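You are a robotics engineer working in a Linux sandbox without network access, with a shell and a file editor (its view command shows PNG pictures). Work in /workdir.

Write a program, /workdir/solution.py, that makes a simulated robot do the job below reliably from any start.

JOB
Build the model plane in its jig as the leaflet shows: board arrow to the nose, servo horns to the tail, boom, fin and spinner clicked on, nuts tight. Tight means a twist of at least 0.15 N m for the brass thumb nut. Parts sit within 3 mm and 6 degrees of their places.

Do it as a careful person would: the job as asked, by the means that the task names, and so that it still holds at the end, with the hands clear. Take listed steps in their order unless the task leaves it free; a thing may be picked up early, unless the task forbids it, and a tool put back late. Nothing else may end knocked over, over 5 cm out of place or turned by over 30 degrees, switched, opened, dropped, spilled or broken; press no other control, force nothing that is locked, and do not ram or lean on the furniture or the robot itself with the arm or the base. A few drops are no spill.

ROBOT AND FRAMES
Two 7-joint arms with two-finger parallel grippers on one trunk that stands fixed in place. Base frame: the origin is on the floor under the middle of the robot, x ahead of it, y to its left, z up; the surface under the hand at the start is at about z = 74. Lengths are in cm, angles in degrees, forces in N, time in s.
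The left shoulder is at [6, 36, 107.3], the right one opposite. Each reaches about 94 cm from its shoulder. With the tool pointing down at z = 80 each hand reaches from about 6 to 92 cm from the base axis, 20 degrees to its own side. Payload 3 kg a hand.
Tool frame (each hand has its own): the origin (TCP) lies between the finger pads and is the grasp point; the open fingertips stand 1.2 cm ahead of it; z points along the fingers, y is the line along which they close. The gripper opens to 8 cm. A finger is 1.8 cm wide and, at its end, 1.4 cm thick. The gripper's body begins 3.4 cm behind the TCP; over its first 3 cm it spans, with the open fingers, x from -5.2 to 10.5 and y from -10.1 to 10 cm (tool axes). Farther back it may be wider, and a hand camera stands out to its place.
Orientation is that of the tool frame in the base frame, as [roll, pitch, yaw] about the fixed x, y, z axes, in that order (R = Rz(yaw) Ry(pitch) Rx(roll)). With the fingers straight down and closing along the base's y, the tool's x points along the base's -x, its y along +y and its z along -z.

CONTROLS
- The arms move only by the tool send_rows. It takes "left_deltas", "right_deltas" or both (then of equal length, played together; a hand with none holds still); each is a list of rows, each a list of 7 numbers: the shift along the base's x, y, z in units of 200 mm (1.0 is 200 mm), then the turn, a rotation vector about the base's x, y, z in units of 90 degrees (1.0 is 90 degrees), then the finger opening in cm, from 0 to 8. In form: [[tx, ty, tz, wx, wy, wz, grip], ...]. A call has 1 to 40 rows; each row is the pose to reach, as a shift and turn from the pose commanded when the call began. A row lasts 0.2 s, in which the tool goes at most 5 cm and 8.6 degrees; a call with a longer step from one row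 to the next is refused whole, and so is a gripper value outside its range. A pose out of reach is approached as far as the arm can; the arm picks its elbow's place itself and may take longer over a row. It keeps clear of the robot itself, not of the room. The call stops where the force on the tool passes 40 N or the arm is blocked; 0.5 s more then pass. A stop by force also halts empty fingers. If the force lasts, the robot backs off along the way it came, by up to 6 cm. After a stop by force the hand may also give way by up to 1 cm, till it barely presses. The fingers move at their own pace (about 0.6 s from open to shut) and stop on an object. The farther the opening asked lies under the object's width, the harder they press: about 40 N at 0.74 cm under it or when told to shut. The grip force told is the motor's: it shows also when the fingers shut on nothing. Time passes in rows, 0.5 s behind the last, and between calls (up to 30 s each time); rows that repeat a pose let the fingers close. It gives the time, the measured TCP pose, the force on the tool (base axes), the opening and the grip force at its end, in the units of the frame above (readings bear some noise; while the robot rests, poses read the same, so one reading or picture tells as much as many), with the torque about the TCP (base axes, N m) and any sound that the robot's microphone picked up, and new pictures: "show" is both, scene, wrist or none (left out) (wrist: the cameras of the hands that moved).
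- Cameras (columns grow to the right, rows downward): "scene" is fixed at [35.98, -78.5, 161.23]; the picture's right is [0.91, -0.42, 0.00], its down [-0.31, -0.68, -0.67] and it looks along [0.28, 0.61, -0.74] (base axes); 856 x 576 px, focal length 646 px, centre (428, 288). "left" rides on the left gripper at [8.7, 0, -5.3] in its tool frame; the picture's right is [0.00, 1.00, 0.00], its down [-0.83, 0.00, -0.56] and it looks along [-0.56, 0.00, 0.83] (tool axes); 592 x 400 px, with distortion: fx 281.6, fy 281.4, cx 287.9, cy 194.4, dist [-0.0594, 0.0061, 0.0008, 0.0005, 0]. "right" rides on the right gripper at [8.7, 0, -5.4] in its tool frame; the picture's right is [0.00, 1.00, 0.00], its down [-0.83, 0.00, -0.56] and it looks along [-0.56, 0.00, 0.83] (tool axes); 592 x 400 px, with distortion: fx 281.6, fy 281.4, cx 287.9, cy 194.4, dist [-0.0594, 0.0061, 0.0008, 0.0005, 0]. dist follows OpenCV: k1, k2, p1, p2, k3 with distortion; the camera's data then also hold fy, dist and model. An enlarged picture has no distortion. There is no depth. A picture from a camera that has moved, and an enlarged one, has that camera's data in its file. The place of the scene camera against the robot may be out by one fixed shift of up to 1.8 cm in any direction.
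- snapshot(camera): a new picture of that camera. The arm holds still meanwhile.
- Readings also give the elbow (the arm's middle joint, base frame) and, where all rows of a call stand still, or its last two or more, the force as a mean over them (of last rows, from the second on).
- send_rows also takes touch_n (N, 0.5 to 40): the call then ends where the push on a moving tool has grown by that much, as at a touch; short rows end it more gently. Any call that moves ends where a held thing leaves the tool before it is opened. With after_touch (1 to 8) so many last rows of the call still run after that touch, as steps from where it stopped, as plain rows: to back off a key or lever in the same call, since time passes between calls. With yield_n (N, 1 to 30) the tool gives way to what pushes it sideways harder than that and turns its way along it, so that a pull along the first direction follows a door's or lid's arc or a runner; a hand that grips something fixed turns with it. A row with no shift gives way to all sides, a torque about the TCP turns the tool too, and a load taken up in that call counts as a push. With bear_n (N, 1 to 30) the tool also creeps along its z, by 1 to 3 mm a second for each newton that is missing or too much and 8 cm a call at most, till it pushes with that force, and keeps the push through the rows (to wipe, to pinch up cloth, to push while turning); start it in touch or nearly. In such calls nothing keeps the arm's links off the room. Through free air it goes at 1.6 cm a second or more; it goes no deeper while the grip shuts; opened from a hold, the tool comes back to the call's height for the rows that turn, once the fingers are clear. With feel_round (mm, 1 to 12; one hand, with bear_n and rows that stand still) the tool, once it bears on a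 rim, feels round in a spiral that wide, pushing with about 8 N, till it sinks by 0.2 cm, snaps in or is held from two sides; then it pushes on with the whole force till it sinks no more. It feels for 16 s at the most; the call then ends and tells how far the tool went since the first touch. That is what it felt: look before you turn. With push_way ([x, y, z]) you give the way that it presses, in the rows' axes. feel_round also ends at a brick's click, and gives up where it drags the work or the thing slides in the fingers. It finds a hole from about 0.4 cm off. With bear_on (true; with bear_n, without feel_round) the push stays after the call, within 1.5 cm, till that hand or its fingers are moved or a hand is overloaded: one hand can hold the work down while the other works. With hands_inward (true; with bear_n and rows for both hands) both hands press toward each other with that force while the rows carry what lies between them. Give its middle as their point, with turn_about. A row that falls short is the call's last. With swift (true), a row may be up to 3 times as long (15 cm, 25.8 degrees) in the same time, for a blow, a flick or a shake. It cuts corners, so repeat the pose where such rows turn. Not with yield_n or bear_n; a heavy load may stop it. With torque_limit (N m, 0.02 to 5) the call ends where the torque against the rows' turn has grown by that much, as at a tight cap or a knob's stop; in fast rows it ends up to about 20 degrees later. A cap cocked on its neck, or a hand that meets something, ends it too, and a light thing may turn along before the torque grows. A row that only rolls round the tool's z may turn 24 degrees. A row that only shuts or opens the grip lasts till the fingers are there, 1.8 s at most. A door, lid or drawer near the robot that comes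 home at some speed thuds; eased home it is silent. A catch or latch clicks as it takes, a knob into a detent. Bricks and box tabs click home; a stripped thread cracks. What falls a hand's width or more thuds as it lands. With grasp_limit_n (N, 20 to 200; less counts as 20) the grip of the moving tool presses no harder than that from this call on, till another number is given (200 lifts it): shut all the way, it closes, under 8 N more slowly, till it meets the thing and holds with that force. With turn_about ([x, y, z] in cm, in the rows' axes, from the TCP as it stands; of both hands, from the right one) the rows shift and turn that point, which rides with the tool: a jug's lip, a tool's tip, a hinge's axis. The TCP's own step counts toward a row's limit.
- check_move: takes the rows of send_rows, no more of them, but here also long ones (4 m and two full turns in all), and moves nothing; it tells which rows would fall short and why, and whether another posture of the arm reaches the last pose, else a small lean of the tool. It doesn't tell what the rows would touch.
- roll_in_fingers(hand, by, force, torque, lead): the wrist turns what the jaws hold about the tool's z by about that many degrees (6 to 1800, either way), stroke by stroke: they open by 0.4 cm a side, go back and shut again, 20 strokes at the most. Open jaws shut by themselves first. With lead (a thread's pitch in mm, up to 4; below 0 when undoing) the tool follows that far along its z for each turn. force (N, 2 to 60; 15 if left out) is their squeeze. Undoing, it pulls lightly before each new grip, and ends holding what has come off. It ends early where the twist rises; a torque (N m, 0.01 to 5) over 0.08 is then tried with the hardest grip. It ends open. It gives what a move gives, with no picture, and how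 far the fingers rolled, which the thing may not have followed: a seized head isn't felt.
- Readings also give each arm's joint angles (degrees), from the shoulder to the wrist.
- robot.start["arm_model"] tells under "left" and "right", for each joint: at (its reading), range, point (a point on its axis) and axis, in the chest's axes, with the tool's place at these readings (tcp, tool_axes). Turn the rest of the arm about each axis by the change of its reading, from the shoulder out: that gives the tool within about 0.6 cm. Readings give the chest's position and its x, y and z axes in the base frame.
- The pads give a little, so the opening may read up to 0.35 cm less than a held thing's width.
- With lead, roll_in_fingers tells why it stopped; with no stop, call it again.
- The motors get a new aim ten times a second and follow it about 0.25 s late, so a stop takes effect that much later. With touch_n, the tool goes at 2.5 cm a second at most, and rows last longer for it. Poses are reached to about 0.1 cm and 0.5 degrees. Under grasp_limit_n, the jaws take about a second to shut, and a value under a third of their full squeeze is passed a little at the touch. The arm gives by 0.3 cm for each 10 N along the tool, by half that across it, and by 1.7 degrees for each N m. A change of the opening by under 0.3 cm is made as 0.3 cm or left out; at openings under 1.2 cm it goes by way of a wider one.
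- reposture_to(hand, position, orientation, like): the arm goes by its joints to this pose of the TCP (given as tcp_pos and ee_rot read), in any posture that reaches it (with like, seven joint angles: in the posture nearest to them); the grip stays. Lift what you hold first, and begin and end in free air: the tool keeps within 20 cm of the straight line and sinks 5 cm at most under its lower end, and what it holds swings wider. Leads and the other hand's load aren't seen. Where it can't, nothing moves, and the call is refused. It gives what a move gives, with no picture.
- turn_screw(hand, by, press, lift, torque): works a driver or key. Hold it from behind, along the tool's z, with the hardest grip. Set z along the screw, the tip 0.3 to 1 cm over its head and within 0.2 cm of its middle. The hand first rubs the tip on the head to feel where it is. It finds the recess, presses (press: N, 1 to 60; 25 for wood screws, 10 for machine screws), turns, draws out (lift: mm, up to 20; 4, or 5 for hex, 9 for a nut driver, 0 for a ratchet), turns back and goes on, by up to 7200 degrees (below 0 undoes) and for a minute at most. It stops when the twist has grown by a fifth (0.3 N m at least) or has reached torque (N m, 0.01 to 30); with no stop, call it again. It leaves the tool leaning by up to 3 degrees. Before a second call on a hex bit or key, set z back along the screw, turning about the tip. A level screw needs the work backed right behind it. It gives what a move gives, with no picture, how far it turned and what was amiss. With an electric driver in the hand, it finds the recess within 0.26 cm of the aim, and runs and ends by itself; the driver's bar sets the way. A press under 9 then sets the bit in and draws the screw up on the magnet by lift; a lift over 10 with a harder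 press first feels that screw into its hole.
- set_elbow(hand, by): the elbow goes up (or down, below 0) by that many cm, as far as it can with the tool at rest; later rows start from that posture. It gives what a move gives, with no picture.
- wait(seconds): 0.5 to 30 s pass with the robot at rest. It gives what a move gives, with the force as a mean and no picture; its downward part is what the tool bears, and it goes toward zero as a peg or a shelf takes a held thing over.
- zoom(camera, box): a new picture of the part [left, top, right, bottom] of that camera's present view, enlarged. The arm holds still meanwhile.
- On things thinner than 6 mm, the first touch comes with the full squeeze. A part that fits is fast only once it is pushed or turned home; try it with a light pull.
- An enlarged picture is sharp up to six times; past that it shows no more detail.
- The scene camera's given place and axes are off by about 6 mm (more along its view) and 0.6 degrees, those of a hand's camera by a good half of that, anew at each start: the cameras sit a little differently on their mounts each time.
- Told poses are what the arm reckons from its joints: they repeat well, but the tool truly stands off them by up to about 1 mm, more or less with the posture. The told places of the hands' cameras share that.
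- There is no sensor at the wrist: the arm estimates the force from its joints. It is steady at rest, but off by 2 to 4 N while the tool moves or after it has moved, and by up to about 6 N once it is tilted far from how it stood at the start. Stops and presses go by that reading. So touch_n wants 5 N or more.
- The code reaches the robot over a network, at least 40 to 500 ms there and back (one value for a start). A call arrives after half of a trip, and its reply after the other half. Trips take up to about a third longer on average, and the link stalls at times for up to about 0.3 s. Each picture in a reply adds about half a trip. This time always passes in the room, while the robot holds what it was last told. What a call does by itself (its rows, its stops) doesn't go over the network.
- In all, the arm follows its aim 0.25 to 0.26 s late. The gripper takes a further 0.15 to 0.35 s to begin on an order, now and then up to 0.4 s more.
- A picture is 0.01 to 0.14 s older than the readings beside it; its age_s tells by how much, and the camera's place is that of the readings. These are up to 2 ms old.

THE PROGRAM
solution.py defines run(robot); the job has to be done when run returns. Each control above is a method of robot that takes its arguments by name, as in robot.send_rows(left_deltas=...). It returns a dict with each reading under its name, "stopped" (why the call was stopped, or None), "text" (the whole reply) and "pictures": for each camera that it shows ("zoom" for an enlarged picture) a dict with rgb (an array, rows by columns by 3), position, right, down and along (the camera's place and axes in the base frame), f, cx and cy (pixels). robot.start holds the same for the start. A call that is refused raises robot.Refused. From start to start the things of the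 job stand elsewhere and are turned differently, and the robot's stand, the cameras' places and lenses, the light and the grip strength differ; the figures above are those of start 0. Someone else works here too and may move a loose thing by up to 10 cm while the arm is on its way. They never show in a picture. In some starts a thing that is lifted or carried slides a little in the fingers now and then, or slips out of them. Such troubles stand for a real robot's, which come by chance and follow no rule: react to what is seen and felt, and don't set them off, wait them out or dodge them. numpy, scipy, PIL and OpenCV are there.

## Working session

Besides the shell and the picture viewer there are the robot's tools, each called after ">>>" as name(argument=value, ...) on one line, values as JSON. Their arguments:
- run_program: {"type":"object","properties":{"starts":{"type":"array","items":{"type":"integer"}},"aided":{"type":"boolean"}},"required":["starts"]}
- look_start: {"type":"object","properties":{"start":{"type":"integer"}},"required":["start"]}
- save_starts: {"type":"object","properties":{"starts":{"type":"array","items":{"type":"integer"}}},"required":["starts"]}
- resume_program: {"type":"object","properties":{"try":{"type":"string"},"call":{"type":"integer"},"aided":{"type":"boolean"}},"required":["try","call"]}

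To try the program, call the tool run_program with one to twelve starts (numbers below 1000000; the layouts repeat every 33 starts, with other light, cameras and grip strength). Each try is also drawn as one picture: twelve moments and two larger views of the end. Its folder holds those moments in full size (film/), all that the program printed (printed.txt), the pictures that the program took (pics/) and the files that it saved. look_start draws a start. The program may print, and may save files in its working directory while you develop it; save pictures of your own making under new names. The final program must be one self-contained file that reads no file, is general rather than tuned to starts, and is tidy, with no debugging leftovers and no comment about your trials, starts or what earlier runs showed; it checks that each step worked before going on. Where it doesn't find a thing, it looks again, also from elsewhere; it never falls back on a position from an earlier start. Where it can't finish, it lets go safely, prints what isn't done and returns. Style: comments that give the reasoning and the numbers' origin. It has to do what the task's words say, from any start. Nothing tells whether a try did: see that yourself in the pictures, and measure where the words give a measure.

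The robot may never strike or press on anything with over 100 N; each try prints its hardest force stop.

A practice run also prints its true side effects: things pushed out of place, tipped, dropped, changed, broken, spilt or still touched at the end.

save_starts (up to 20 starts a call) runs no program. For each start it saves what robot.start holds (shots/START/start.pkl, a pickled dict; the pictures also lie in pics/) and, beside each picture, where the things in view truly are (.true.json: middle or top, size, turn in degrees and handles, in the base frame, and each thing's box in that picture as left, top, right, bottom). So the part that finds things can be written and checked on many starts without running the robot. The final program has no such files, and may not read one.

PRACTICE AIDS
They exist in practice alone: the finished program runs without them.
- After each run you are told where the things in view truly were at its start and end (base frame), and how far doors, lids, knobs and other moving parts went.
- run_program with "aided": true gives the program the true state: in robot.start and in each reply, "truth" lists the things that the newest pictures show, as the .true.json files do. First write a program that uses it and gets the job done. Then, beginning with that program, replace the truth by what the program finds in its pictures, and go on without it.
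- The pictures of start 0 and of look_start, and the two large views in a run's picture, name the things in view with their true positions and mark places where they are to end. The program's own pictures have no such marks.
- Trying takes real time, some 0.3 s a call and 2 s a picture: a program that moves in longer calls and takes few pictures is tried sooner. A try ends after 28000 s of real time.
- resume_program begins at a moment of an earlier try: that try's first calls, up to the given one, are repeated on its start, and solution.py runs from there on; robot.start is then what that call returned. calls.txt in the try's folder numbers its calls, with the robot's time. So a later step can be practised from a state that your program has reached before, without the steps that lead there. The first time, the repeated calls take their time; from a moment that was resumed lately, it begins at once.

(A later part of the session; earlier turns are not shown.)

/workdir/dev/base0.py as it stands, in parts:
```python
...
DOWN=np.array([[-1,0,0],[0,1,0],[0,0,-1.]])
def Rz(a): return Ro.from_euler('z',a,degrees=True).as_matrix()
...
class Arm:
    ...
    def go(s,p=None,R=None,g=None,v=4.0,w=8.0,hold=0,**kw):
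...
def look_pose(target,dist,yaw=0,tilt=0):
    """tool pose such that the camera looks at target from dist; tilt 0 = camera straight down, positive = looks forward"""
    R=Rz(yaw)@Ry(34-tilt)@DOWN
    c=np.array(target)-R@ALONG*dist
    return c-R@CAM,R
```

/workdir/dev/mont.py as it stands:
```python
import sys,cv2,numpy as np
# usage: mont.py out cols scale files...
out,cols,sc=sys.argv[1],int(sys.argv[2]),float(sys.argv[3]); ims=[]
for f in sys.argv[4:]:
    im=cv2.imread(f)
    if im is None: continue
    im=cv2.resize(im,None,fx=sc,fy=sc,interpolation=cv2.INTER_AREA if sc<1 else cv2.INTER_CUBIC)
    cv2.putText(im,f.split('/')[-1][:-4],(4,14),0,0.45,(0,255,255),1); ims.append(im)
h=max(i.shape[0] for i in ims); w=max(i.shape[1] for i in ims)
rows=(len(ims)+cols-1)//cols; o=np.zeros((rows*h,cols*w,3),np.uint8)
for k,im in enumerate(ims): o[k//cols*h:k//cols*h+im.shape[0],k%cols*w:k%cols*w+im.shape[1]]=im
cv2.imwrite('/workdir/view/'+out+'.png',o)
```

View /workdir/view/m1.png

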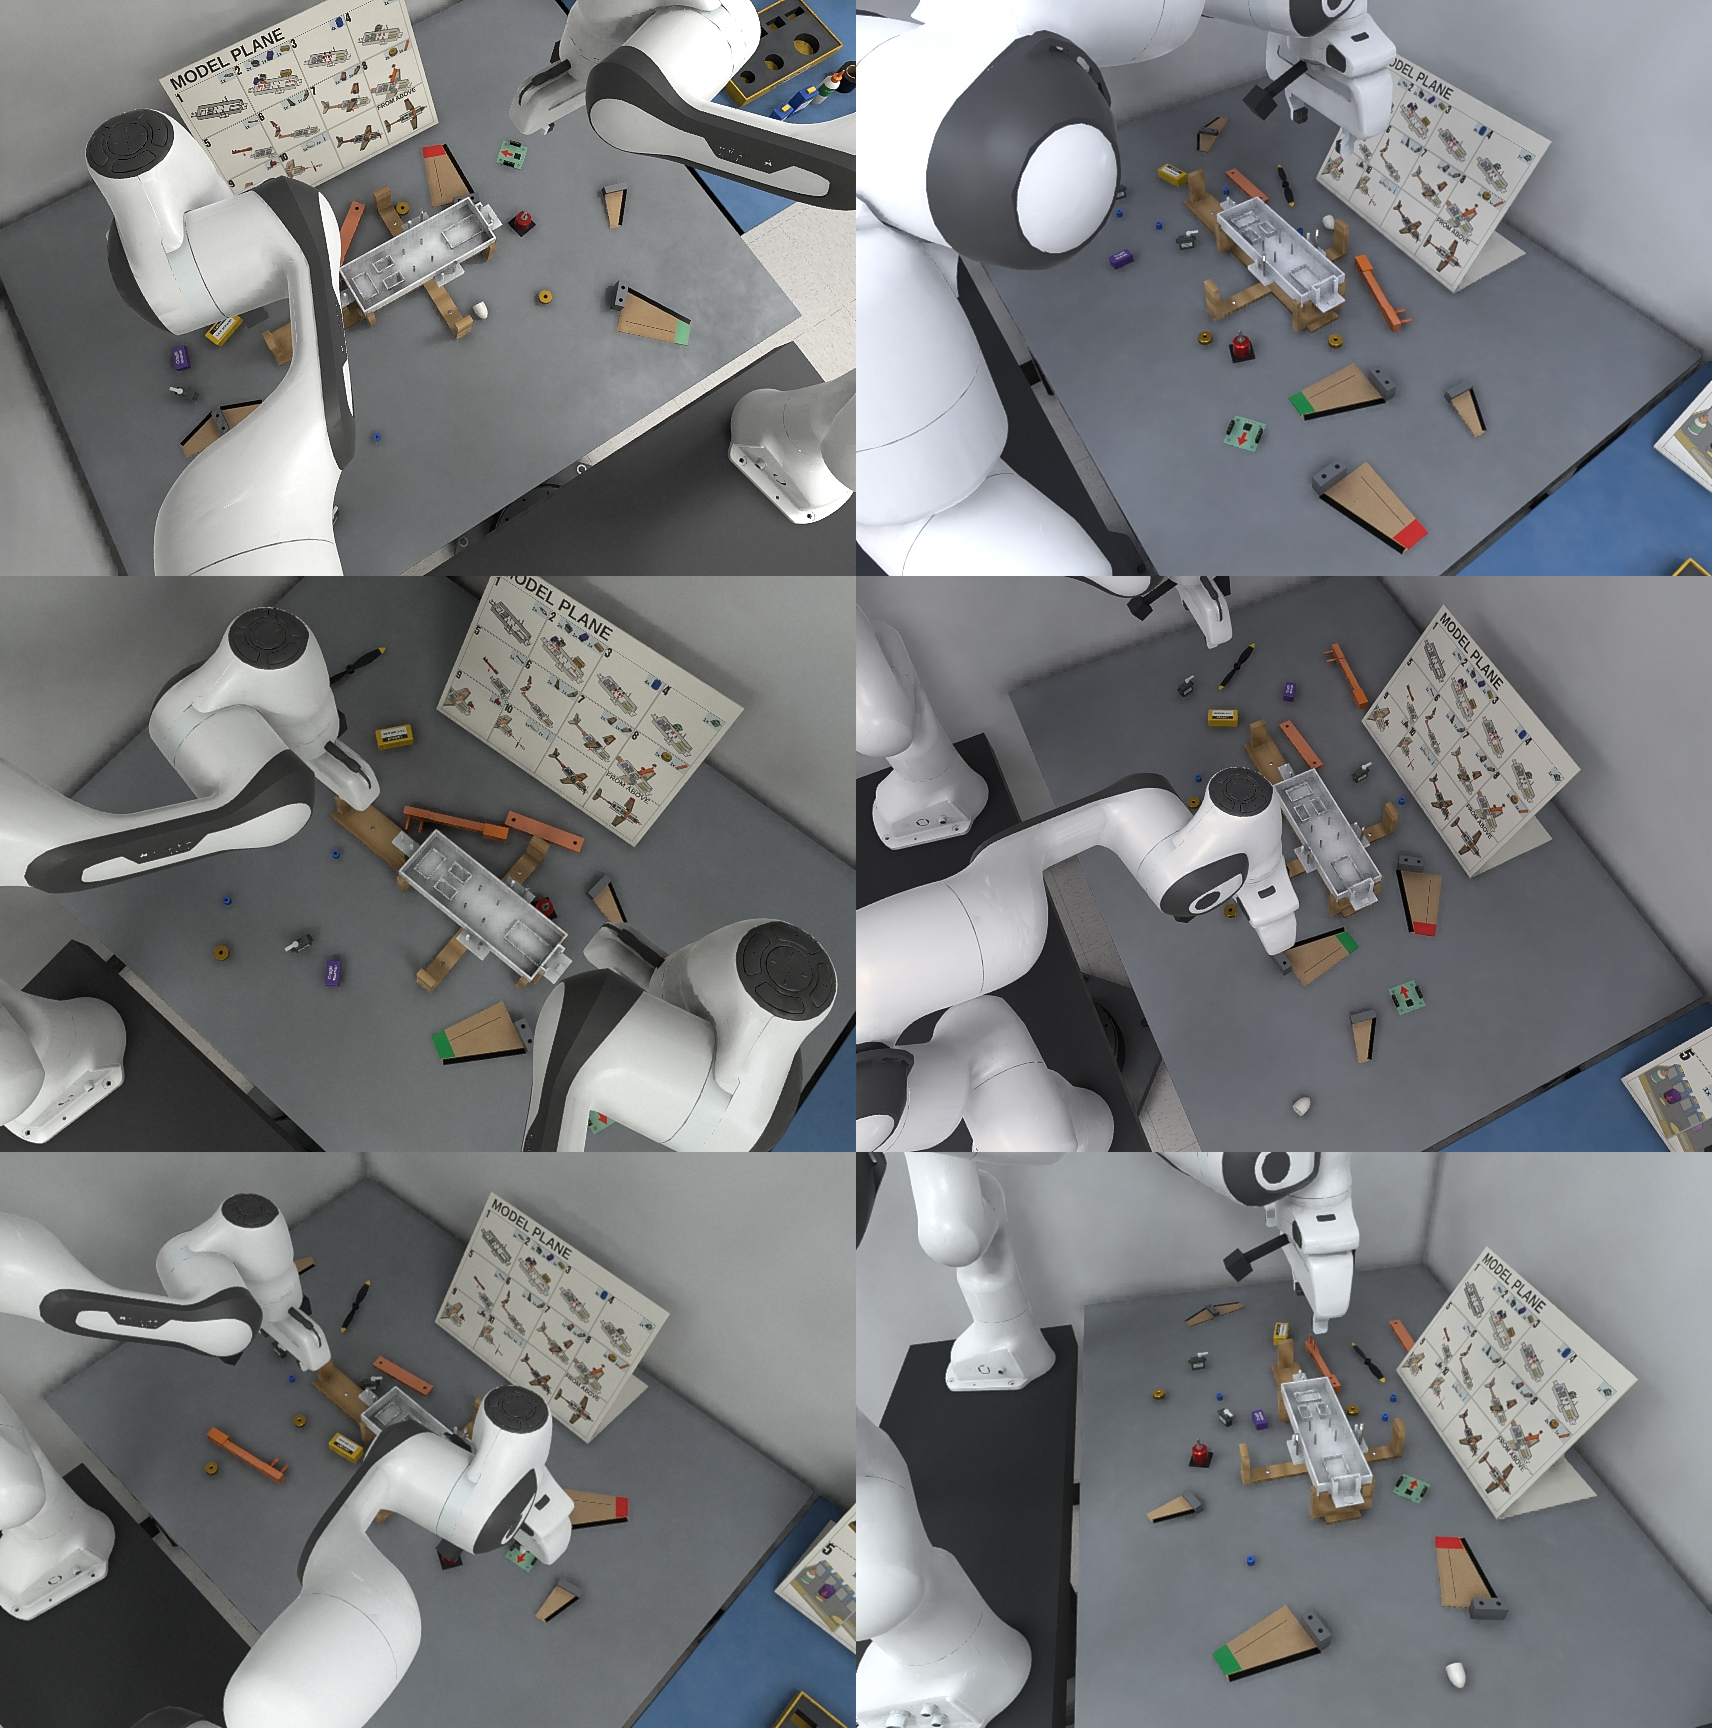

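>>> save_starts(starts=[12,13,14,15,16,17,18,19,20,21,22])

```text
shots/12: start.pkl, pics/000_scene.true.json, pics/000_right.true.json, pics/000_left.true.json
shots/13: start.pkl, pics/000_scene.true.json, pics/000_right.true.json, pics/000_left.true.json
shots/14: start.pkl, pics/000_scene.true.json, pics/000_right.true.json, pics/000_left.true.json
shots/15: start.pkl, pics/000_scene.true.json, pics/000_right.true.json, pics/000_left.true.json
shots/16: start.pkl, pics/000_scene.true.json, pics/000_right.true.json, pics/000_left.true.json
shots/17: start.pkl, pics/000_scene.true.json, pics/000_right.true.json, pics/000_left.true.json
shots/18: start.pkl, pics/000_scene.true.json, pics/000_right.true.json, pics/000_left.true.json
shots/19: start.pkl, pics/000_scene.true.json, pics/000_right.true.json, pics/000_left.true.json
shots/20: start.pkl, pics/000_scene.true.json, pics/000_right.true.json, pics/000_left.true.json
shots/21: start.pkl, pics/000_scene.true.json, pics/000_right.true.json, pics/000_left.true.json
shots/22: start.pkl, pics/000_scene.true.json, pics/000_right.true.json, pics/000_left.true.json
```

```bash
cd /workdir; python3 -c "
import json
from collections import defaultdict
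D=defaultdict(list)
for i in range(12,23):
    seen=set()
    for c in ('scene','left','right'):
        for t in json.load(open(f'shots/{i}/pics/000_{c}.true.json'))['things']:
            k=(t['name'],tuple(t['centre']))
            if k in seen: continue
            seen.add(k); D[t['name']].append((i,t['centre'][0],t['centre'][1],int(t['yaw']),t['tilt'],t['size'],t['foot_top_z'][0]))
for n,v in D.items():
    print(n,set(tuple(x[5]) for x in v),set(x[6] for x in v)); print('  ',' '.join(f'{x[0]}:({x[1]:.0f},{x[2]:.0f},{x[3]}'+(f',T{x[4]})' if x[4] else ')') for x in v))
"; python3 dev/mont.py a 3 0.72 $(for i in 12 13 14 15 16 17 18 19 20 21 22; do echo shots/$i/pics/000_scene.png; done)
```

```text
yellow battery {(6.2, 3.0, 2.2)} {74.0}
   12:(92,30,-59) 13:(71,57,-163) 14:(31,21,-92) 15:(69,32,25) 16:(60,36,-88) 17:(60,52,-114) 18:(83,45,179) 19:(49,11,168) 20:(79,49,64) 21:(83,35,121) 22:(71,54,105)
purple receiver {(2.2, 4.0, 1.8)} {74.0}
   12:(78,20,157) 13:(75,50,-58) 14:(48,22,-58) 15:(41,29,97) 16:(78,51,-53) 17:(59,28,-151) 18:(73,-1,-57) 19:(81,14,-180) 20:(73,17,-84) 21:(65,45,-175) 22:(59,4,-120)
tail servo {(4.4, 1.3, 3.6)} {74.0}
   12:(54,19,7) 12:(77,48,-11) 13:(50,20,0) 13:(76,21,-25) 14:(59,44,-160) 14:(56,27,36) 15:(62,22,-110) 15:(85,31,15) 16:(52,33,-136) 16:(79,27,-171) 17:(81,52,-136) 17:(86,12,-62) 18:(74,24,-65) 19:(31,-10,41) 19:(69,40,-88) 20:(69,49,-59) 20:(47,50,-128) 21:(65,35,4) 21:(46,18,62) 22:(66,46,149) 22:(46,43,21)
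blue spacer {(1.2, 1.2, 1.3)} {74.0}
   12:(39,43,3) 12:(52,23,-170) 12:(49,20,-11) 12:(54,29,-136) 13:(57,23,-165) 13:(57,13,-13) 13:(60,-7,-62) 13:(60,18,170) 14:(73,47,-82) 14:(38,18,-8) 14:(45,47,-166) 14:(51,28,170) 15:(46,3,13) 15:(81,-8,170) 15:(57,6,33) 15:(53,14,25) 16:(44,19,-12) 16:(69,40,130) 16:(48,-15,118) 16:(62,42,-46) 17:(57,22,-25) 17:(46,12,137) 17:(58,5,42) 17:(61,3,2) 18:(79,23,-160) 18:(54,25,177) 18:(59,40,-115) 18:(83,-9,87) 19:(55,16,101) 19:(79,-2,48) 19:(74,11,42) 19:(63,24,-130) 20:(45,-12,89) 20:(69,5,-141) 20:(63,47,-17) 20:(75,10,-122) 21:(57,2,99) 21:(48,12,-24) 21:(79,26,143) 21:(56,25,-133) 22:(57,15,-81) 22:(39,17,-59) 22:(54,3,-11) 22:(55,-18,-39)
controller board {(5.0, 5.0, 1.1)} {74.0}
   12:(76,-15,9) 13:(65,-43,-117) 14:(58,-46,98) 15:(79,-25,-27) 16:(72,-33,22) 17:(57,-49,158) 18:(78,-49,62) 19:(68,-57,-80) 20:(42,-31,-110) 21:(54,-40,125) 22:(64,-48,67)
cardboard tailplane {(5.2, 15.2, 1.2)} {74.0}
   12:(57,52,-174) 13:(72,39,86) 14:(57,37,96) 15:(47,21,101) 16:(37,42,26) 17:(48,24,22) 18:(42,14,13) 19:(49,22,-78) 20:(42,11,-137) 21:(50,42,-59) 22:(42,33,-56)
green-tipped wing {(8.8, 14.4, 3.0)} {74.0}
   12:(42,-13,-79) 13:(54,-22,-99) 14:(34,-1,-145) 15:(52,-38,-92) 16:(47,-43,-23) 17:(56,-26,-85) 18:(43,-28,-129) 19:(46,-50,149) 20:(61,-46,-63) 21:(45,-11,-151) 22:(64,-34,-68)
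red-tipped wing {(8.8, 14.4, 3.0)} {74.0}
   12:(56,-29,118) 13:(43,-0,24) 14:(64,-27,-59) 15:(74,-44,-72) 16:(73,-20,-44) 17:(79,-30,-52) 18:(65,-31,98) 19:(77,-30,-91) 20:(72,-29,66) 21:(82,-15,-8) 22:(80,-18,-145)
wing bridge {(2.6, 13.4, 0.8)} {74.0}
   12:(81,35,-26) 13:(82,27,100) 14:(80,23,-142) 15:(80,6,-5) 16:(76,7,-93) 17:(82,-12,71) 18:(76,10,-5) 19:(76,-8,105) 20:(69,33,36) 21:(78,7,5) 22:(75,18,-1)
red motor {(3.8, 3.8, 5.5)} {74.0}
   12:(38,-1,70) 13:(78,6,-81) 14:(82,-2,-133) 15:(50,-56,35) 16:(58,-27,-89) 17:(86,6,-34) 18:(45,-16,104) 19:(64,-40,88) 20:(47,-21,81) 21:(40,-27,-164) 22:(52,-50,-9)
small propeller {(15.2, 1.7, 1.0)} {74.0}
   12:(80,66,83) 13:(91,42,121) 14:(87,39,105) 15:(92,20,-39) 16:(74,39,-104) 17:(86,37,-162) 18:(69,36,-89) 19:(79,27,-119) 20:(81,34,-116) 21:(86,13,94) 22:(83,41,-92)
tail boom {(17.8, 2.0, 3.8)} {74.0}
   12:(69,23,-101,T90) 13:(82,-6,47,T90) 14:(70,14,96,T90) 15:(71,2,-95,T90) 16:(70,21,-88) 17:(69,36,-82,T90) 18:(82,10,-90,T90) 19:(48,-6,-170,T90) 20:(81,3,91,T90) 21:(73,26,-90) 22:(86,8,-91)
cardboard fin {(5.2, 1.8, 8.0)} {73.3}
   18:(64,-46,-25,T96)
```

View /workdir/view/a.png

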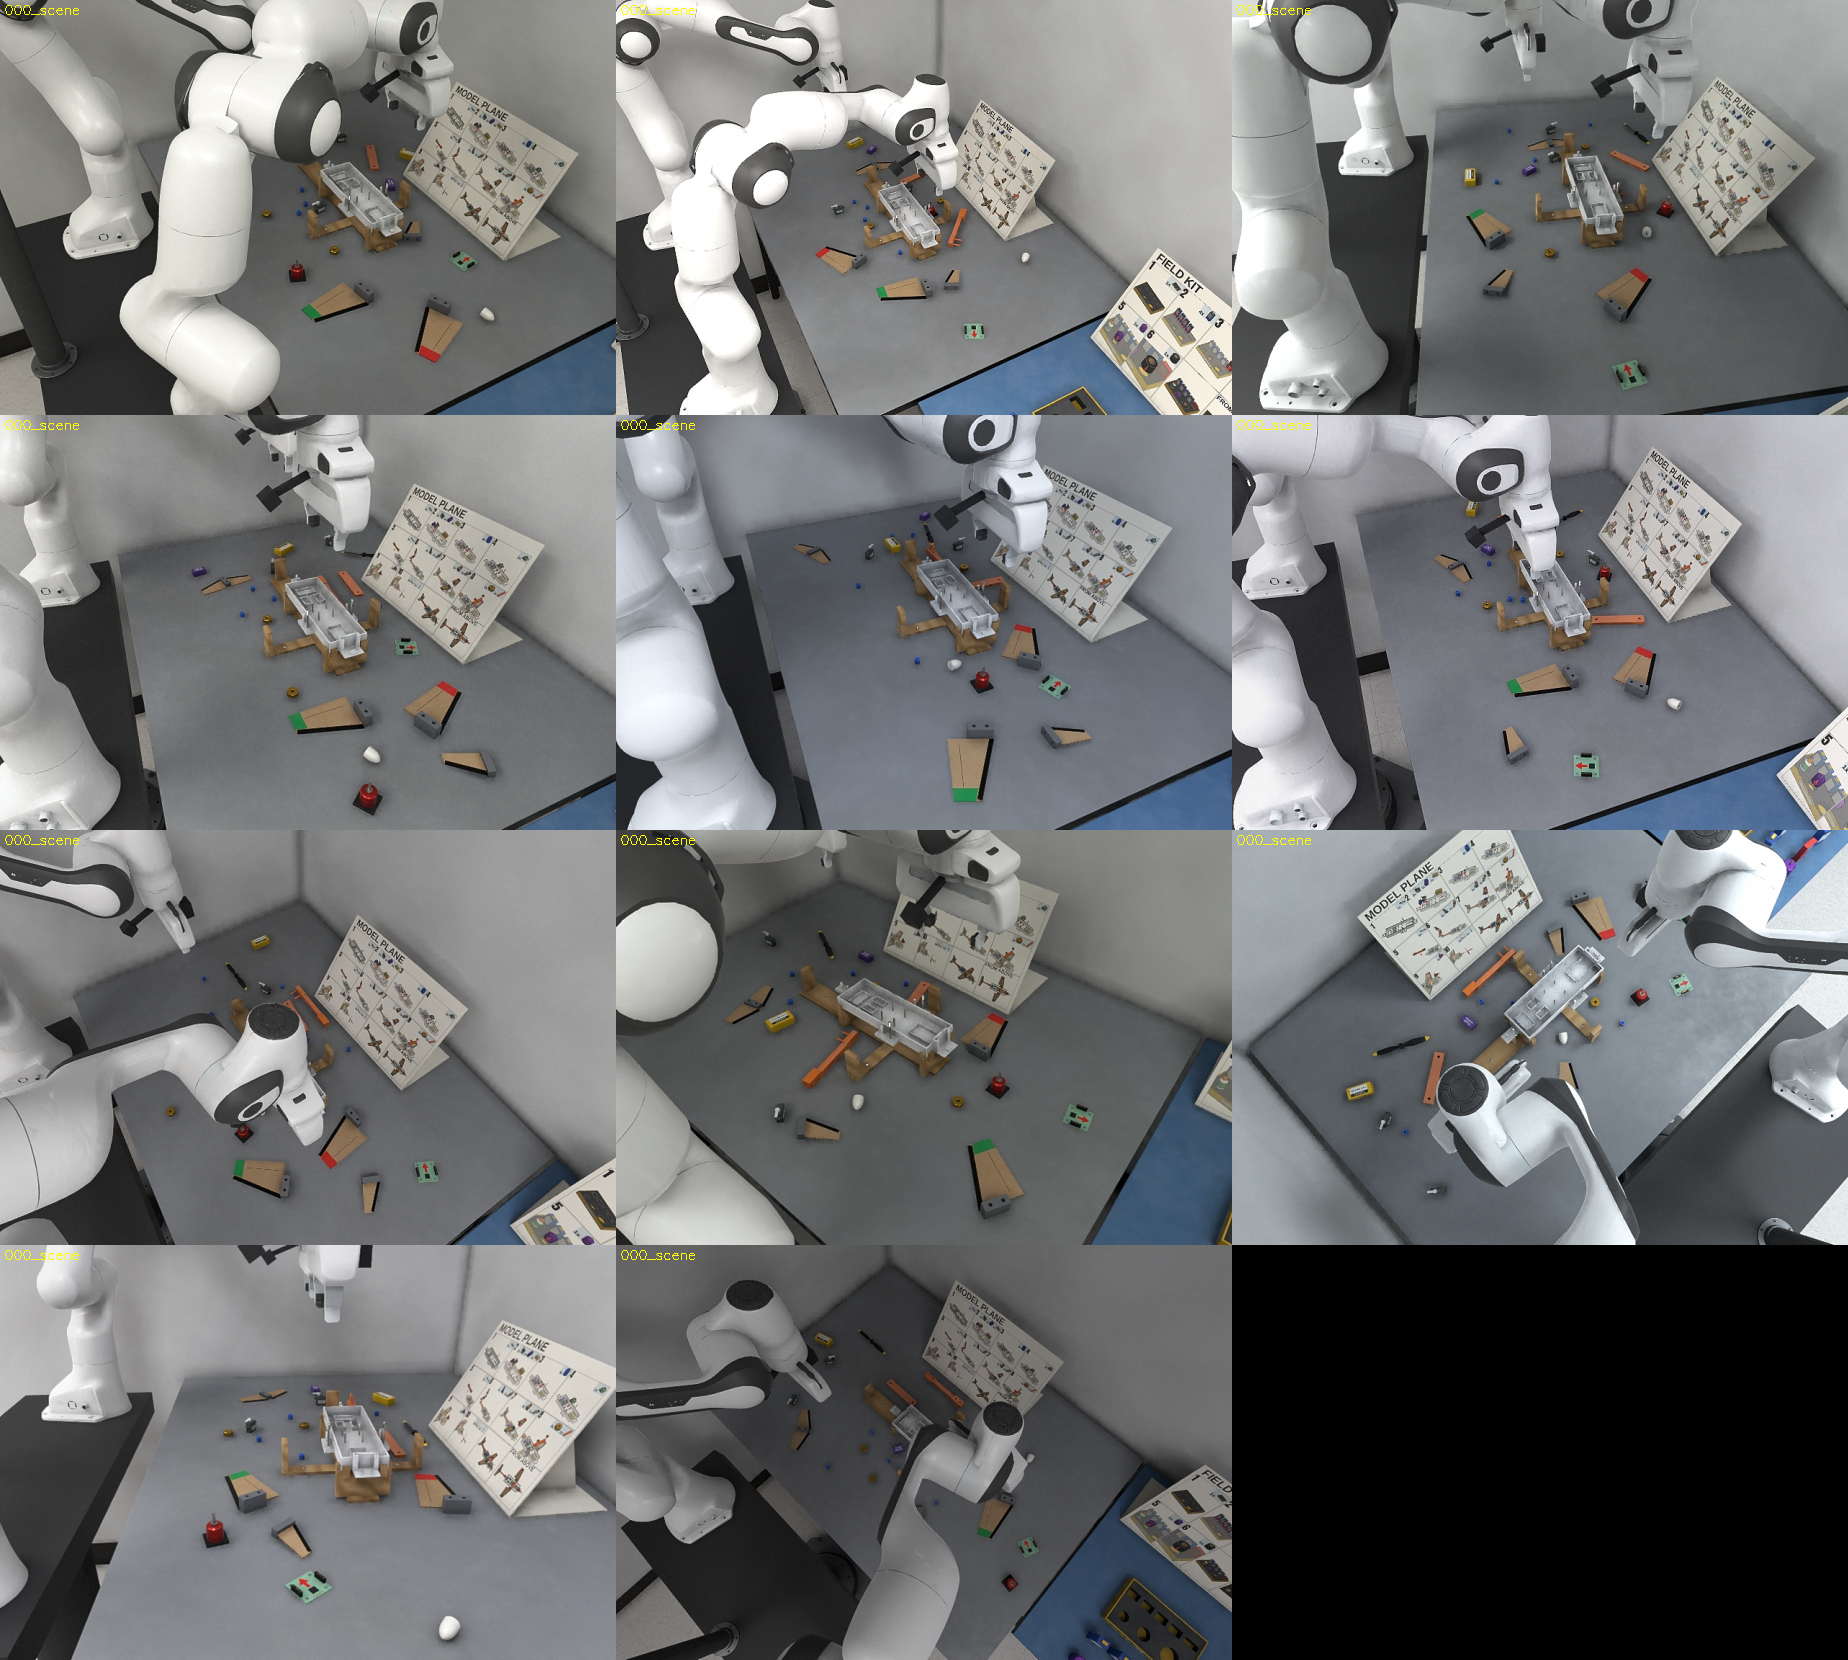

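```bash
cd /workdir; cat > dev/kin0.py <<'EOF'
def rot(axis,a):
    x,y,z=axis; K=np.array([[0,-z,y],[z,0,-x],[-y,x,0]]); return np.eye(3)+np.sin(a)*K+(1-np.cos(a))*K@K
class Kin:
    def __init__(s,start,side):
        m=start['arm_model'][side]; s.q0=np.radians(m['at']); s.lim=np.radians(m['range'])
        c=np.array(start['chest position']); s.pt=np.array(m['point'])+c; s.ax=np.array(m['axis']); s.ax/=np.linalg.norm(s.ax,axis=1)[:,None]
        s.tcp=np.array(m['tcp'])+c; s.R0=Ro.from_matrix(np.array(m['tool_axes']).T).as_matrix()
    def fk(s,q):
        R=np.eye(3); t=np.zeros(3); P=[];A=[]
        for i in range(7):
            P.append(R@s.pt[i]+t); A.append(R@s.ax[i])
            r=rot(s.ax[i],q[i]-s.q0[i]); t=t+R@(s.pt[i]-r@s.pt[i]); R=R@r
        return R@s.tcp+t,R@s.R0,np.array(P),np.array(A)
    def ik(s,p,R,q):
        q=q.copy()
        for it in range(100):
            t,Rt,P,A=s.fk(q); e=np.r_[p-t,20*Ro.from_matrix(R@Rt.T).as_rotvec()]
            if np.linalg.norm(e)<.02: return q,True
            J=np.r_[np.cross(A,t-P).T,20*A.T]; dq=J.T@np.linalg.solve(J@J.T+4*np.eye(6),e); dq*=min(1,.3/np.abs(dq).max())
            q=np.clip(q+dq,s.lim[:,0]+.05,s.lim[:,1]-.05); q[3]=max(q[3],np.radians(30))
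        return q,False
EOF
cat > dev/e2.py <<'EOF'
def proj(pic,P):
    d=np.atleast_2d(P)-pic['position']; z=d@pic['along']; x=d@pic['right']/z; y=d@pic['down']/z
    if 'dist' in pic:
        k=pic['dist']; r=x*x+y*y; s=1+k[0]*r+k[1]*r*r; x,y=x*s,y*s
    return np.c_[pic['cx']+pic['f']*x,pic['cy']+pic['f']*y],z
SHOTS=[]
def run(robot):
    A={'right':Arm(robot,'right'),'left':Arm(robot,'left')}; K={k:Kin(robot.start,k) for k in A}
    park={'left':[35,50,112],'right':[35,-50,112]}
    def view(side,tag,target,dist,yaw,tilt,pts):
        a=A[side]; p,R=look_pose(target,dist,yaw,tilt)
        q,ok=K[side].ik(p,R,np.radians(a.q))
        if not ok or p[2]<84: print('skip',tag,yaw,tilt,p); return
        a.go([a.p[0],a.p[1],max(a.p[2],92)]) if a.p[2]<91 else 0
        y0=getattr(a,'yaw',0)
        if abs(yaw-y0)>120: a.go(a.p,Rz((yaw-y0)/2)@a.R)
        a.yaw=yaw
        a.go([p[0],p[1],max(p[2],92)],R); o=a.go(p,R,hold=2,show='wrist'); pic=o['pictures'][side]
        SHOTS.append(dict(tag=tag,side=side,pic=pic,p=a.mp,R=a.mR,q=a.q,truth=o.get('truth')))
        for P,size in pts:
            uv,z=proj(pic,np.array(P,float)); w=max(49.4,size/z[0]*pic['f']/2); h=w*400/592; u,v=uv[0]
            u=np.clip(u,w,592-w); v=np.clip(v,h,400-h)
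            o=robot.zoom(camera=side,box=[u-w,v-h,u+w,v+h])
            SHOTS.append(dict(tag=tag,side=side,pic=o['pictures']['zoom'],p=a.mp,R=a.mR,q=a.q,truth=o.get('truth')))
    A['left'].go(park['left'])
    C=np.array([65,0,80.])
    for yaw,tilt in ((0,5),(0,40),(60,40),(-50,40),(90,10),(130,45),(180,45)):
        view('right','fus',C,26,yaw,tilt,[(C+[0,-10,0],14),(C,14),(C+[0,10,0],14)])
    A['right'].go([50,-30,108],Rz(90)@DOWN); A['right'].go(park['right'],DOWN); A['right'].yaw=0
    for yaw,tilt in ((0,10),(0,60),(-60,40),(50,40),(-90,30),(-150,45)):
        view('left','fus',C+[0,8,0],26,yaw,tilt,[(C+[0,-10,0],14),(C,14),(C+[0,10,0],14),(C+[0,24,-3],16)])
    pickle.dump(SHOTS,open('shots.pkl','wb'))
EOF
cat dev/base0.py dev/kin0.py dev/e2.py > solution.py
```

```text
(no output)
```

>>> run_program(starts=[3], aided=true)

```text
start 3: the program ran to its end; ended at 61 s after 66 calls; force stops 0; side effects: none; picture: runs/007_start3/film.png
truly, at the start (base frame, cm): yellow battery middle [59.0, 50.6, 75.1], turned -63.0 degrees; purple receiver middle [45.3, 21.2, 74.9], turned -129.0 degrees; tail servo middle [68.1, 48.9, 75.8], turned -128.0 degrees; tail servo middle [38.8, 20.4, 75.8], turned 142.0 degrees; blue spacer middle [79.1, 35.6, 74.6], turned 164.0 degrees; blue spacer middle [75.2, 24.7, 74.6], turned 65.0 degrees; blue spacer middle [75.5, 3.5, 74.6], turned -87.0 degrees; blue spacer middle [61.5, -19.6, 74.6], turned 111.0 degrees; controller board middle [65.0, -28.5, 74.5], turned -25.0 degrees; cardboard tailplane middle [60.1, 36.8, 74.6], turned 143.0 degrees; green-tipped wing middle [49.1, -29.0, 75.5], turned -100.0 degrees; red-tipped wing middle [80.8, -22.1, 75.5], turned 32.0 degrees; wing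 bridge middle [79.2, 19.8, 74.4], turned -1.0 degrees; red motor middle [49.5, 3.6, 76.7], turned -12.0 degrees; small propeller middle [81.2, 47.3, 74.5], turned -60.0 degrees; tail boom middle [92.4, 26.0, 75.0], turned -65.0 degrees
truly, at the end (base frame, cm): yellow battery middle [59.0, 50.6, 75.1], turned -63.0 degrees; purple receiver middle [45.3, 21.2, 74.9], turned -129.0 degrees; tail servo middle [68.1, 48.9, 75.8], turned -128.0 degrees; tail servo middle [38.8, 20.4, 75.8], turned 142.0 degrees; blue spacer middle [79.1, 35.6, 74.6], turned 164.0 degrees; blue spacer middle [75.2, 24.7, 74.6], turned 65.0 degrees; blue spacer middle [75.5, 3.5, 74.6], turned -87.0 degrees; blue spacer middle [61.5, -19.6, 74.6], turned 111.0 degrees; controller board middle [65.0, -28.5, 74.5], turned -25.0 degrees; cardboard tailplane middle [60.1, 36.8, 74.6], turned 143.0 degrees; green-tipped wing middle [49.1, -29.0, 75.5], turned -100.0 degrees; red-tipped wing middle [80.8, -22.1, 75.5], turned 32.0 degrees; wing bridge middle [79.2, 19.8, 74.4], turned -1.0 degrees; red motor middle [49.5, 3.6, 76.7], turned -12.0 degrees; small propeller middle [81.2, 47.3, 74.5], turned -60.0 degrees; tail boom middle [92.4, 26.0, 75.0], turned -65.0 degrees
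skip fus 0 5 [67.76742913  0.         97.07979321]
skip fus 180 45 [ 7.38587057e+01 -1.08487856e-15  9.48627498e+01]
```

```bash
cd /workdir; cat > dev/ms.py <<'EOF'
import sys,pickle,cv2,numpy as np
def mont(ims,cols,out,sc=1,labels=None):
    ims=[cv2.resize(i,None,fx=sc,fy=sc,interpolation=cv2.INTER_AREA if sc<1 else cv2.INTER_CUBIC) if sc!=1 else i.copy() for i in ims]
    h=max(i.shape[0] for i in ims); w=max(i.shape[1] for i in ims)
    rows=(len(ims)+cols-1)//cols; o=np.zeros((rows*h,cols*w,3),np.uint8)
    for k,im in enumerate(ims):
        im=np.ascontiguousarray(im)
        if labels is not None: cv2.putText(im,str(labels[k]),(4,16),0,0.55,(255,255,0),2)
        o[k//cols*h:k//cols*h+im.shape[0],k%cols*w:k%cols*w+im.shape[1]]=im
    cv2.imwrite('/workdir/view/'+out+'.png',o[:,:,::-1])
if __name__=='__main__':
    S=pickle.load(open(sys.argv[1],'rb')); idx=eval(sys.argv[2]); idx=[i for i in idx if i<len(S)]
    mont([S[i]['pic']['rgb'] for i in idx],int(sys.argv[3]),sys.argv[5] if len(sys.argv)>5 else 'a',float(sys.argv[4]),idx)
EOF
python3 dev/ms.py runs/007_start3/shots.pkl "range(20)" 4 0.8
```

```text
(no output)
```

View /workdir/view/a.png

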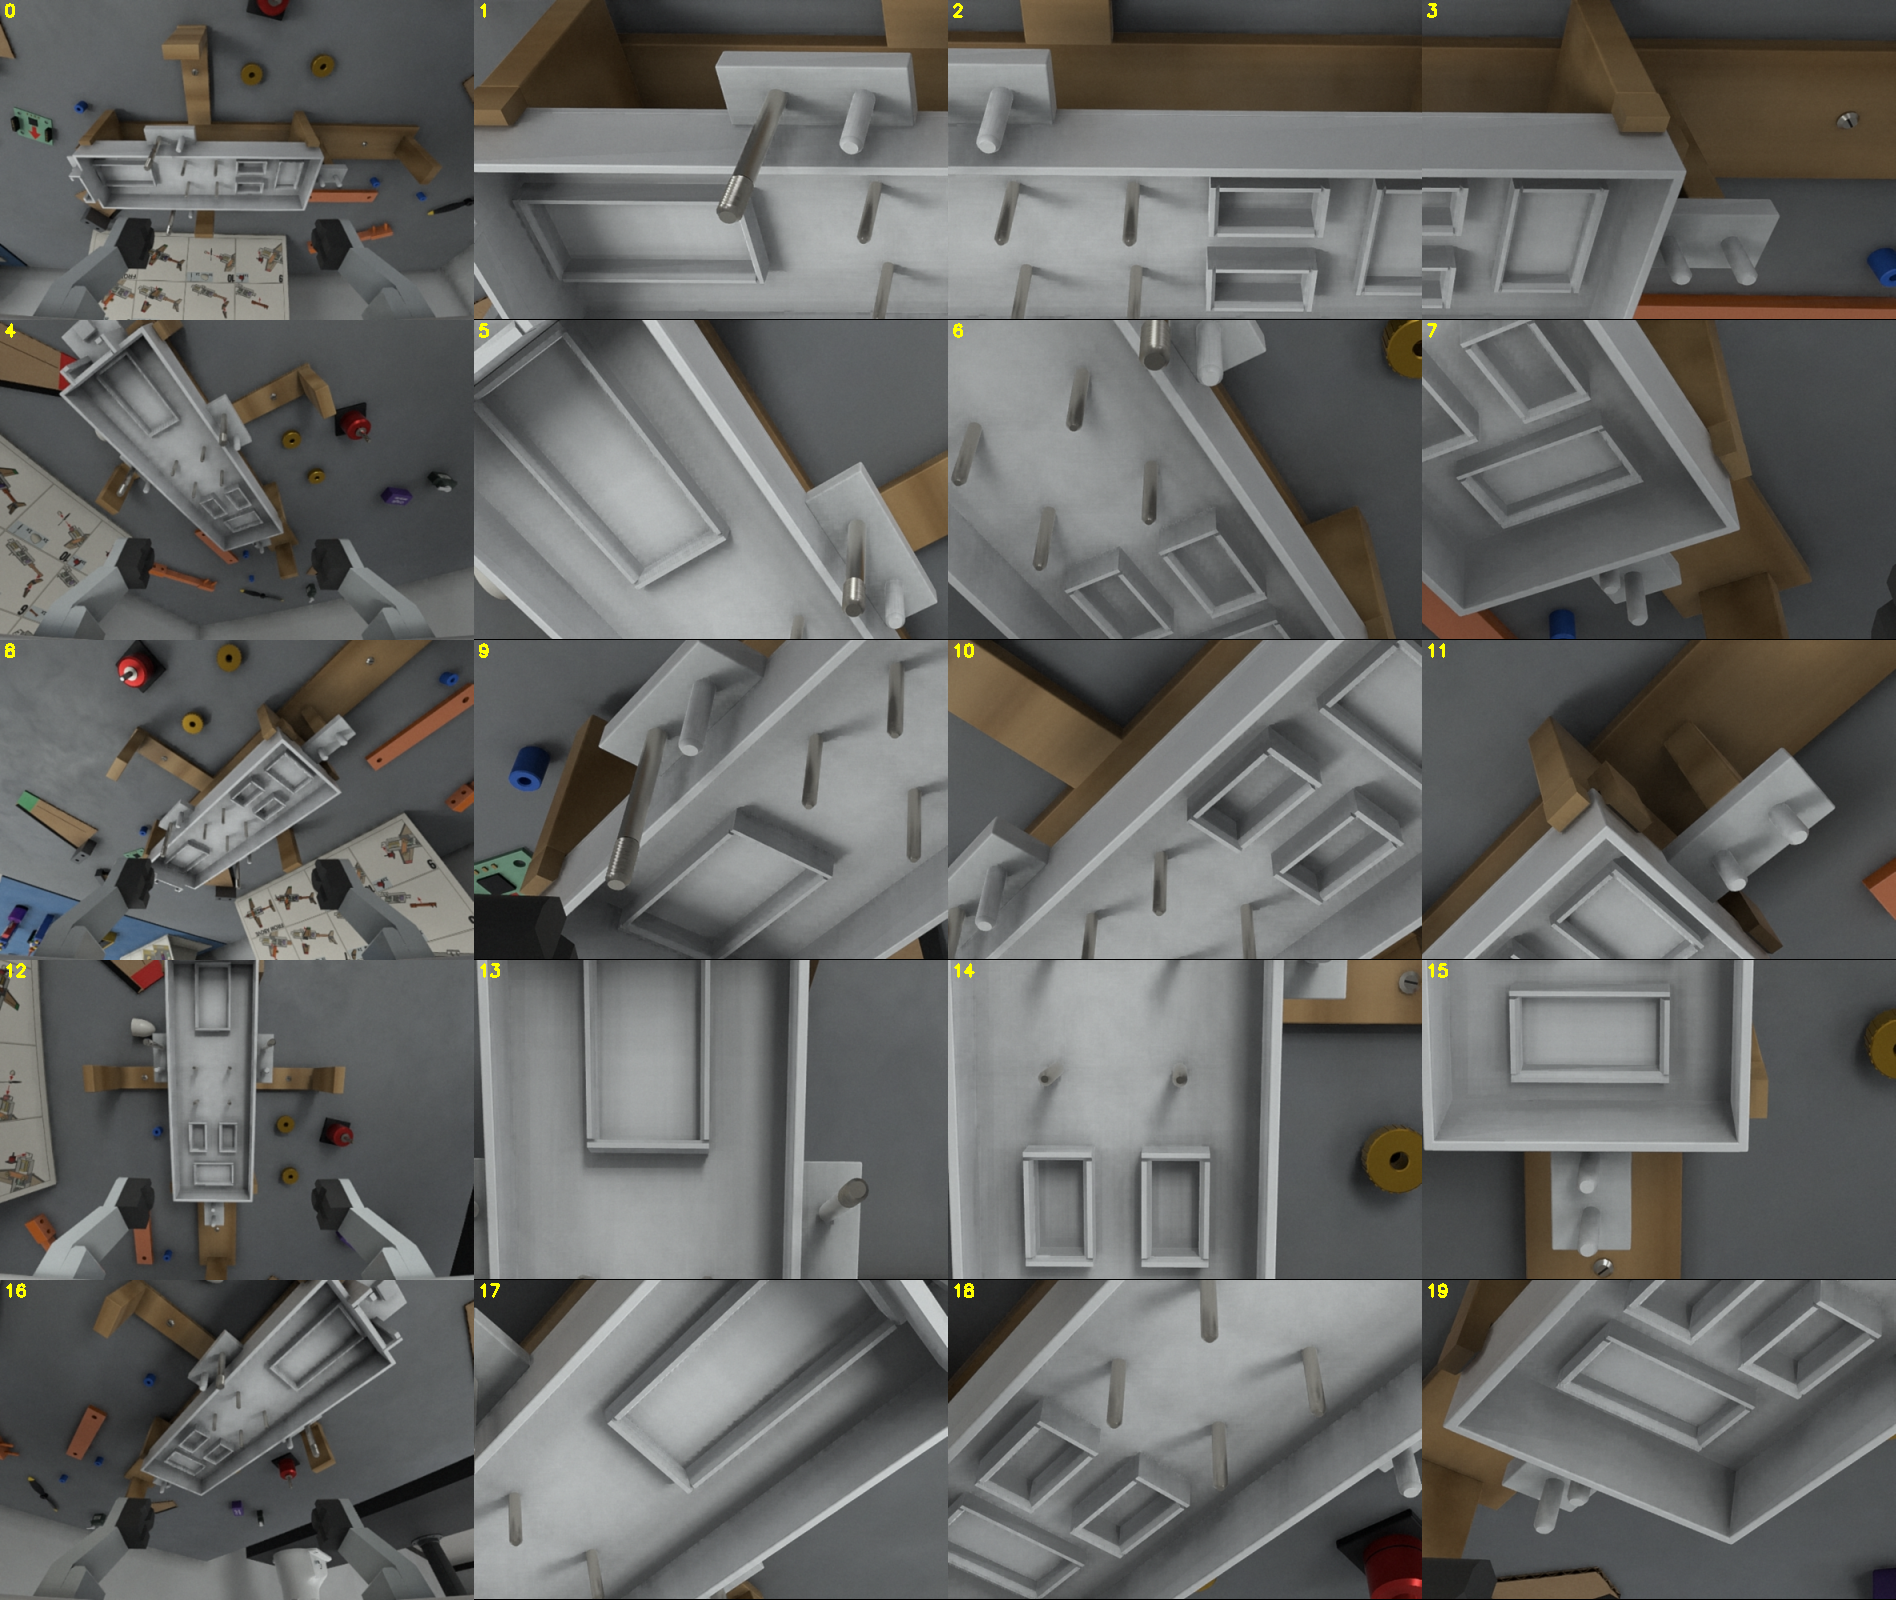

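```bash
cd /workdir; python3 - <<'EOF'
import pickle,numpy as np
S=pickle.load(open('runs/007_start3/shots.pkl','rb'))
seen={}
for s in S:
    for t in s['truth']['things'] if isinstance(s['truth'],dict) else s['truth']:
        seen[(t['name'],tuple(t['centre']))]=t
for t in seen.values(): print({k:v for k,v in t.items() if k!='box'})
print(S[0]['pic']['f'],S[0]['pic']['dist'],S[1]['pic'].keys())
EOF
python3 dev/ms.py runs/007_start3/shots.pkl "range(20,50)" 5 0.64
```

```text
{'name': 'yellow battery', 'centre': [59.0, 50.6, 75.1], 'size': [6.2, 3.0, 2.2], 'yaw': -63.0, 'tilt': 0, 'foot_top_z': [74.0, 76.2]}
{'name': 'purple receiver', 'centre': [45.3, 21.2, 74.9], 'size': [2.2, 4.0, 1.8], 'yaw': -129.0, 'tilt': 0, 'foot_top_z': [74.0, 75.8]}
{'name': 'tail servo', 'centre': [68.1, 48.9, 75.8], 'size': [4.4, 1.3, 3.6], 'yaw': -128.0, 'tilt': 0, 'foot_top_z': [74.0, 77.6]}
{'name': 'tail servo', 'centre': [38.8, 20.4, 75.8], 'size': [4.4, 1.3, 3.6], 'yaw': 142.0, 'tilt': 0, 'foot_top_z': [74.0, 77.6]}
{'name': 'blue spacer', 'centre': [79.1, 35.6, 74.6], 'size': [1.2, 1.2, 1.3], 'yaw': 164.0, 'tilt': 0, 'foot_top_z': [74.0, 75.3]}
{'name': 'blue spacer', 'centre': [75.2, 24.7, 74.6], 'size': [1.2, 1.2, 1.3], 'yaw': 65.0, 'tilt': 0, 'foot_top_z': [74.0, 75.3]}
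{'name': 'blue spacer', 'centre': [75.5, 3.5, 74.6], 'size': [1.2, 1.2, 1.3], 'yaw': -87.0, 'tilt': 0, 'foot_top_z': [74.0, 75.3]}
{'name': 'blue spacer', 'centre': [61.5, -19.6, 74.6], 'size': [1.2, 1.2, 1.3], 'yaw': 111.0, 'tilt': 0, 'foot_top_z': [74.0, 75.3]}
{'name': 'controller board', 'centre': [65.0, -28.5, 74.5], 'size': [5.0, 5.0, 1.1], 'yaw': -25.0, 'tilt': 0, 'foot_top_z': [74.0, 75.1]}
{'name': 'cardboard tailplane', 'centre': [60.1, 36.8, 74.6], 'size': [5.2, 15.2, 1.2], 'yaw': 143.0, 'tilt': 0, 'foot_top_z': [74.0, 75.2]}
{'name': 'green-tipped wing', 'centre': [49.1, -29.0, 75.5], 'size': [8.8, 14.4, 3.0], 'yaw': -100.0, 'tilt': 0, 'foot_top_z': [74.0, 77.0]}
{'name': 'red-tipped wing', 'centre': [80.8, -22.1, 75.5], 'size': [8.8, 14.4, 3.0], 'yaw': 32.0, 'tilt': 0, 'foot_top_z': [74.0, 77.0]}
{'name': 'wing bridge', 'centre': [79.2, 19.8, 74.4], 'size': [2.6, 13.4, 0.8], 'yaw': -1.0, 'tilt': 0, 'foot_top_z': [74.0, 74.8]}
{'name': 'red motor', 'centre': [49.5, 3.6, 76.7], 'size': [3.8, 3.8, 5.5], 'yaw': -12.0, 'tilt': 0, 'foot_top_z': [74.0, 79.5]}
{'name': 'small propeller', 'centre': [81.2, 47.3, 74.5], 'size': [15.2, 1.7, 1.0], 'yaw': -60.0, 'tilt': 0, 'foot_top_z': [74.0, 75.0]}
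{'name': 'tail boom', 'centre': [92.4, 26.0, 75.0], 'size': [17.8, 2.0, 3.8], 'yaw': -65.0, 'tilt': 90, 'foot_top_z': [74.0, 76.0]}
281.6 [-0.0594  0.0061  0.0008  0.0005  0.    ] dict_keys(['position', 'right', 'down', 'along', 'f', 'cx', 'cy', 'age_s', 'rgb'])
```

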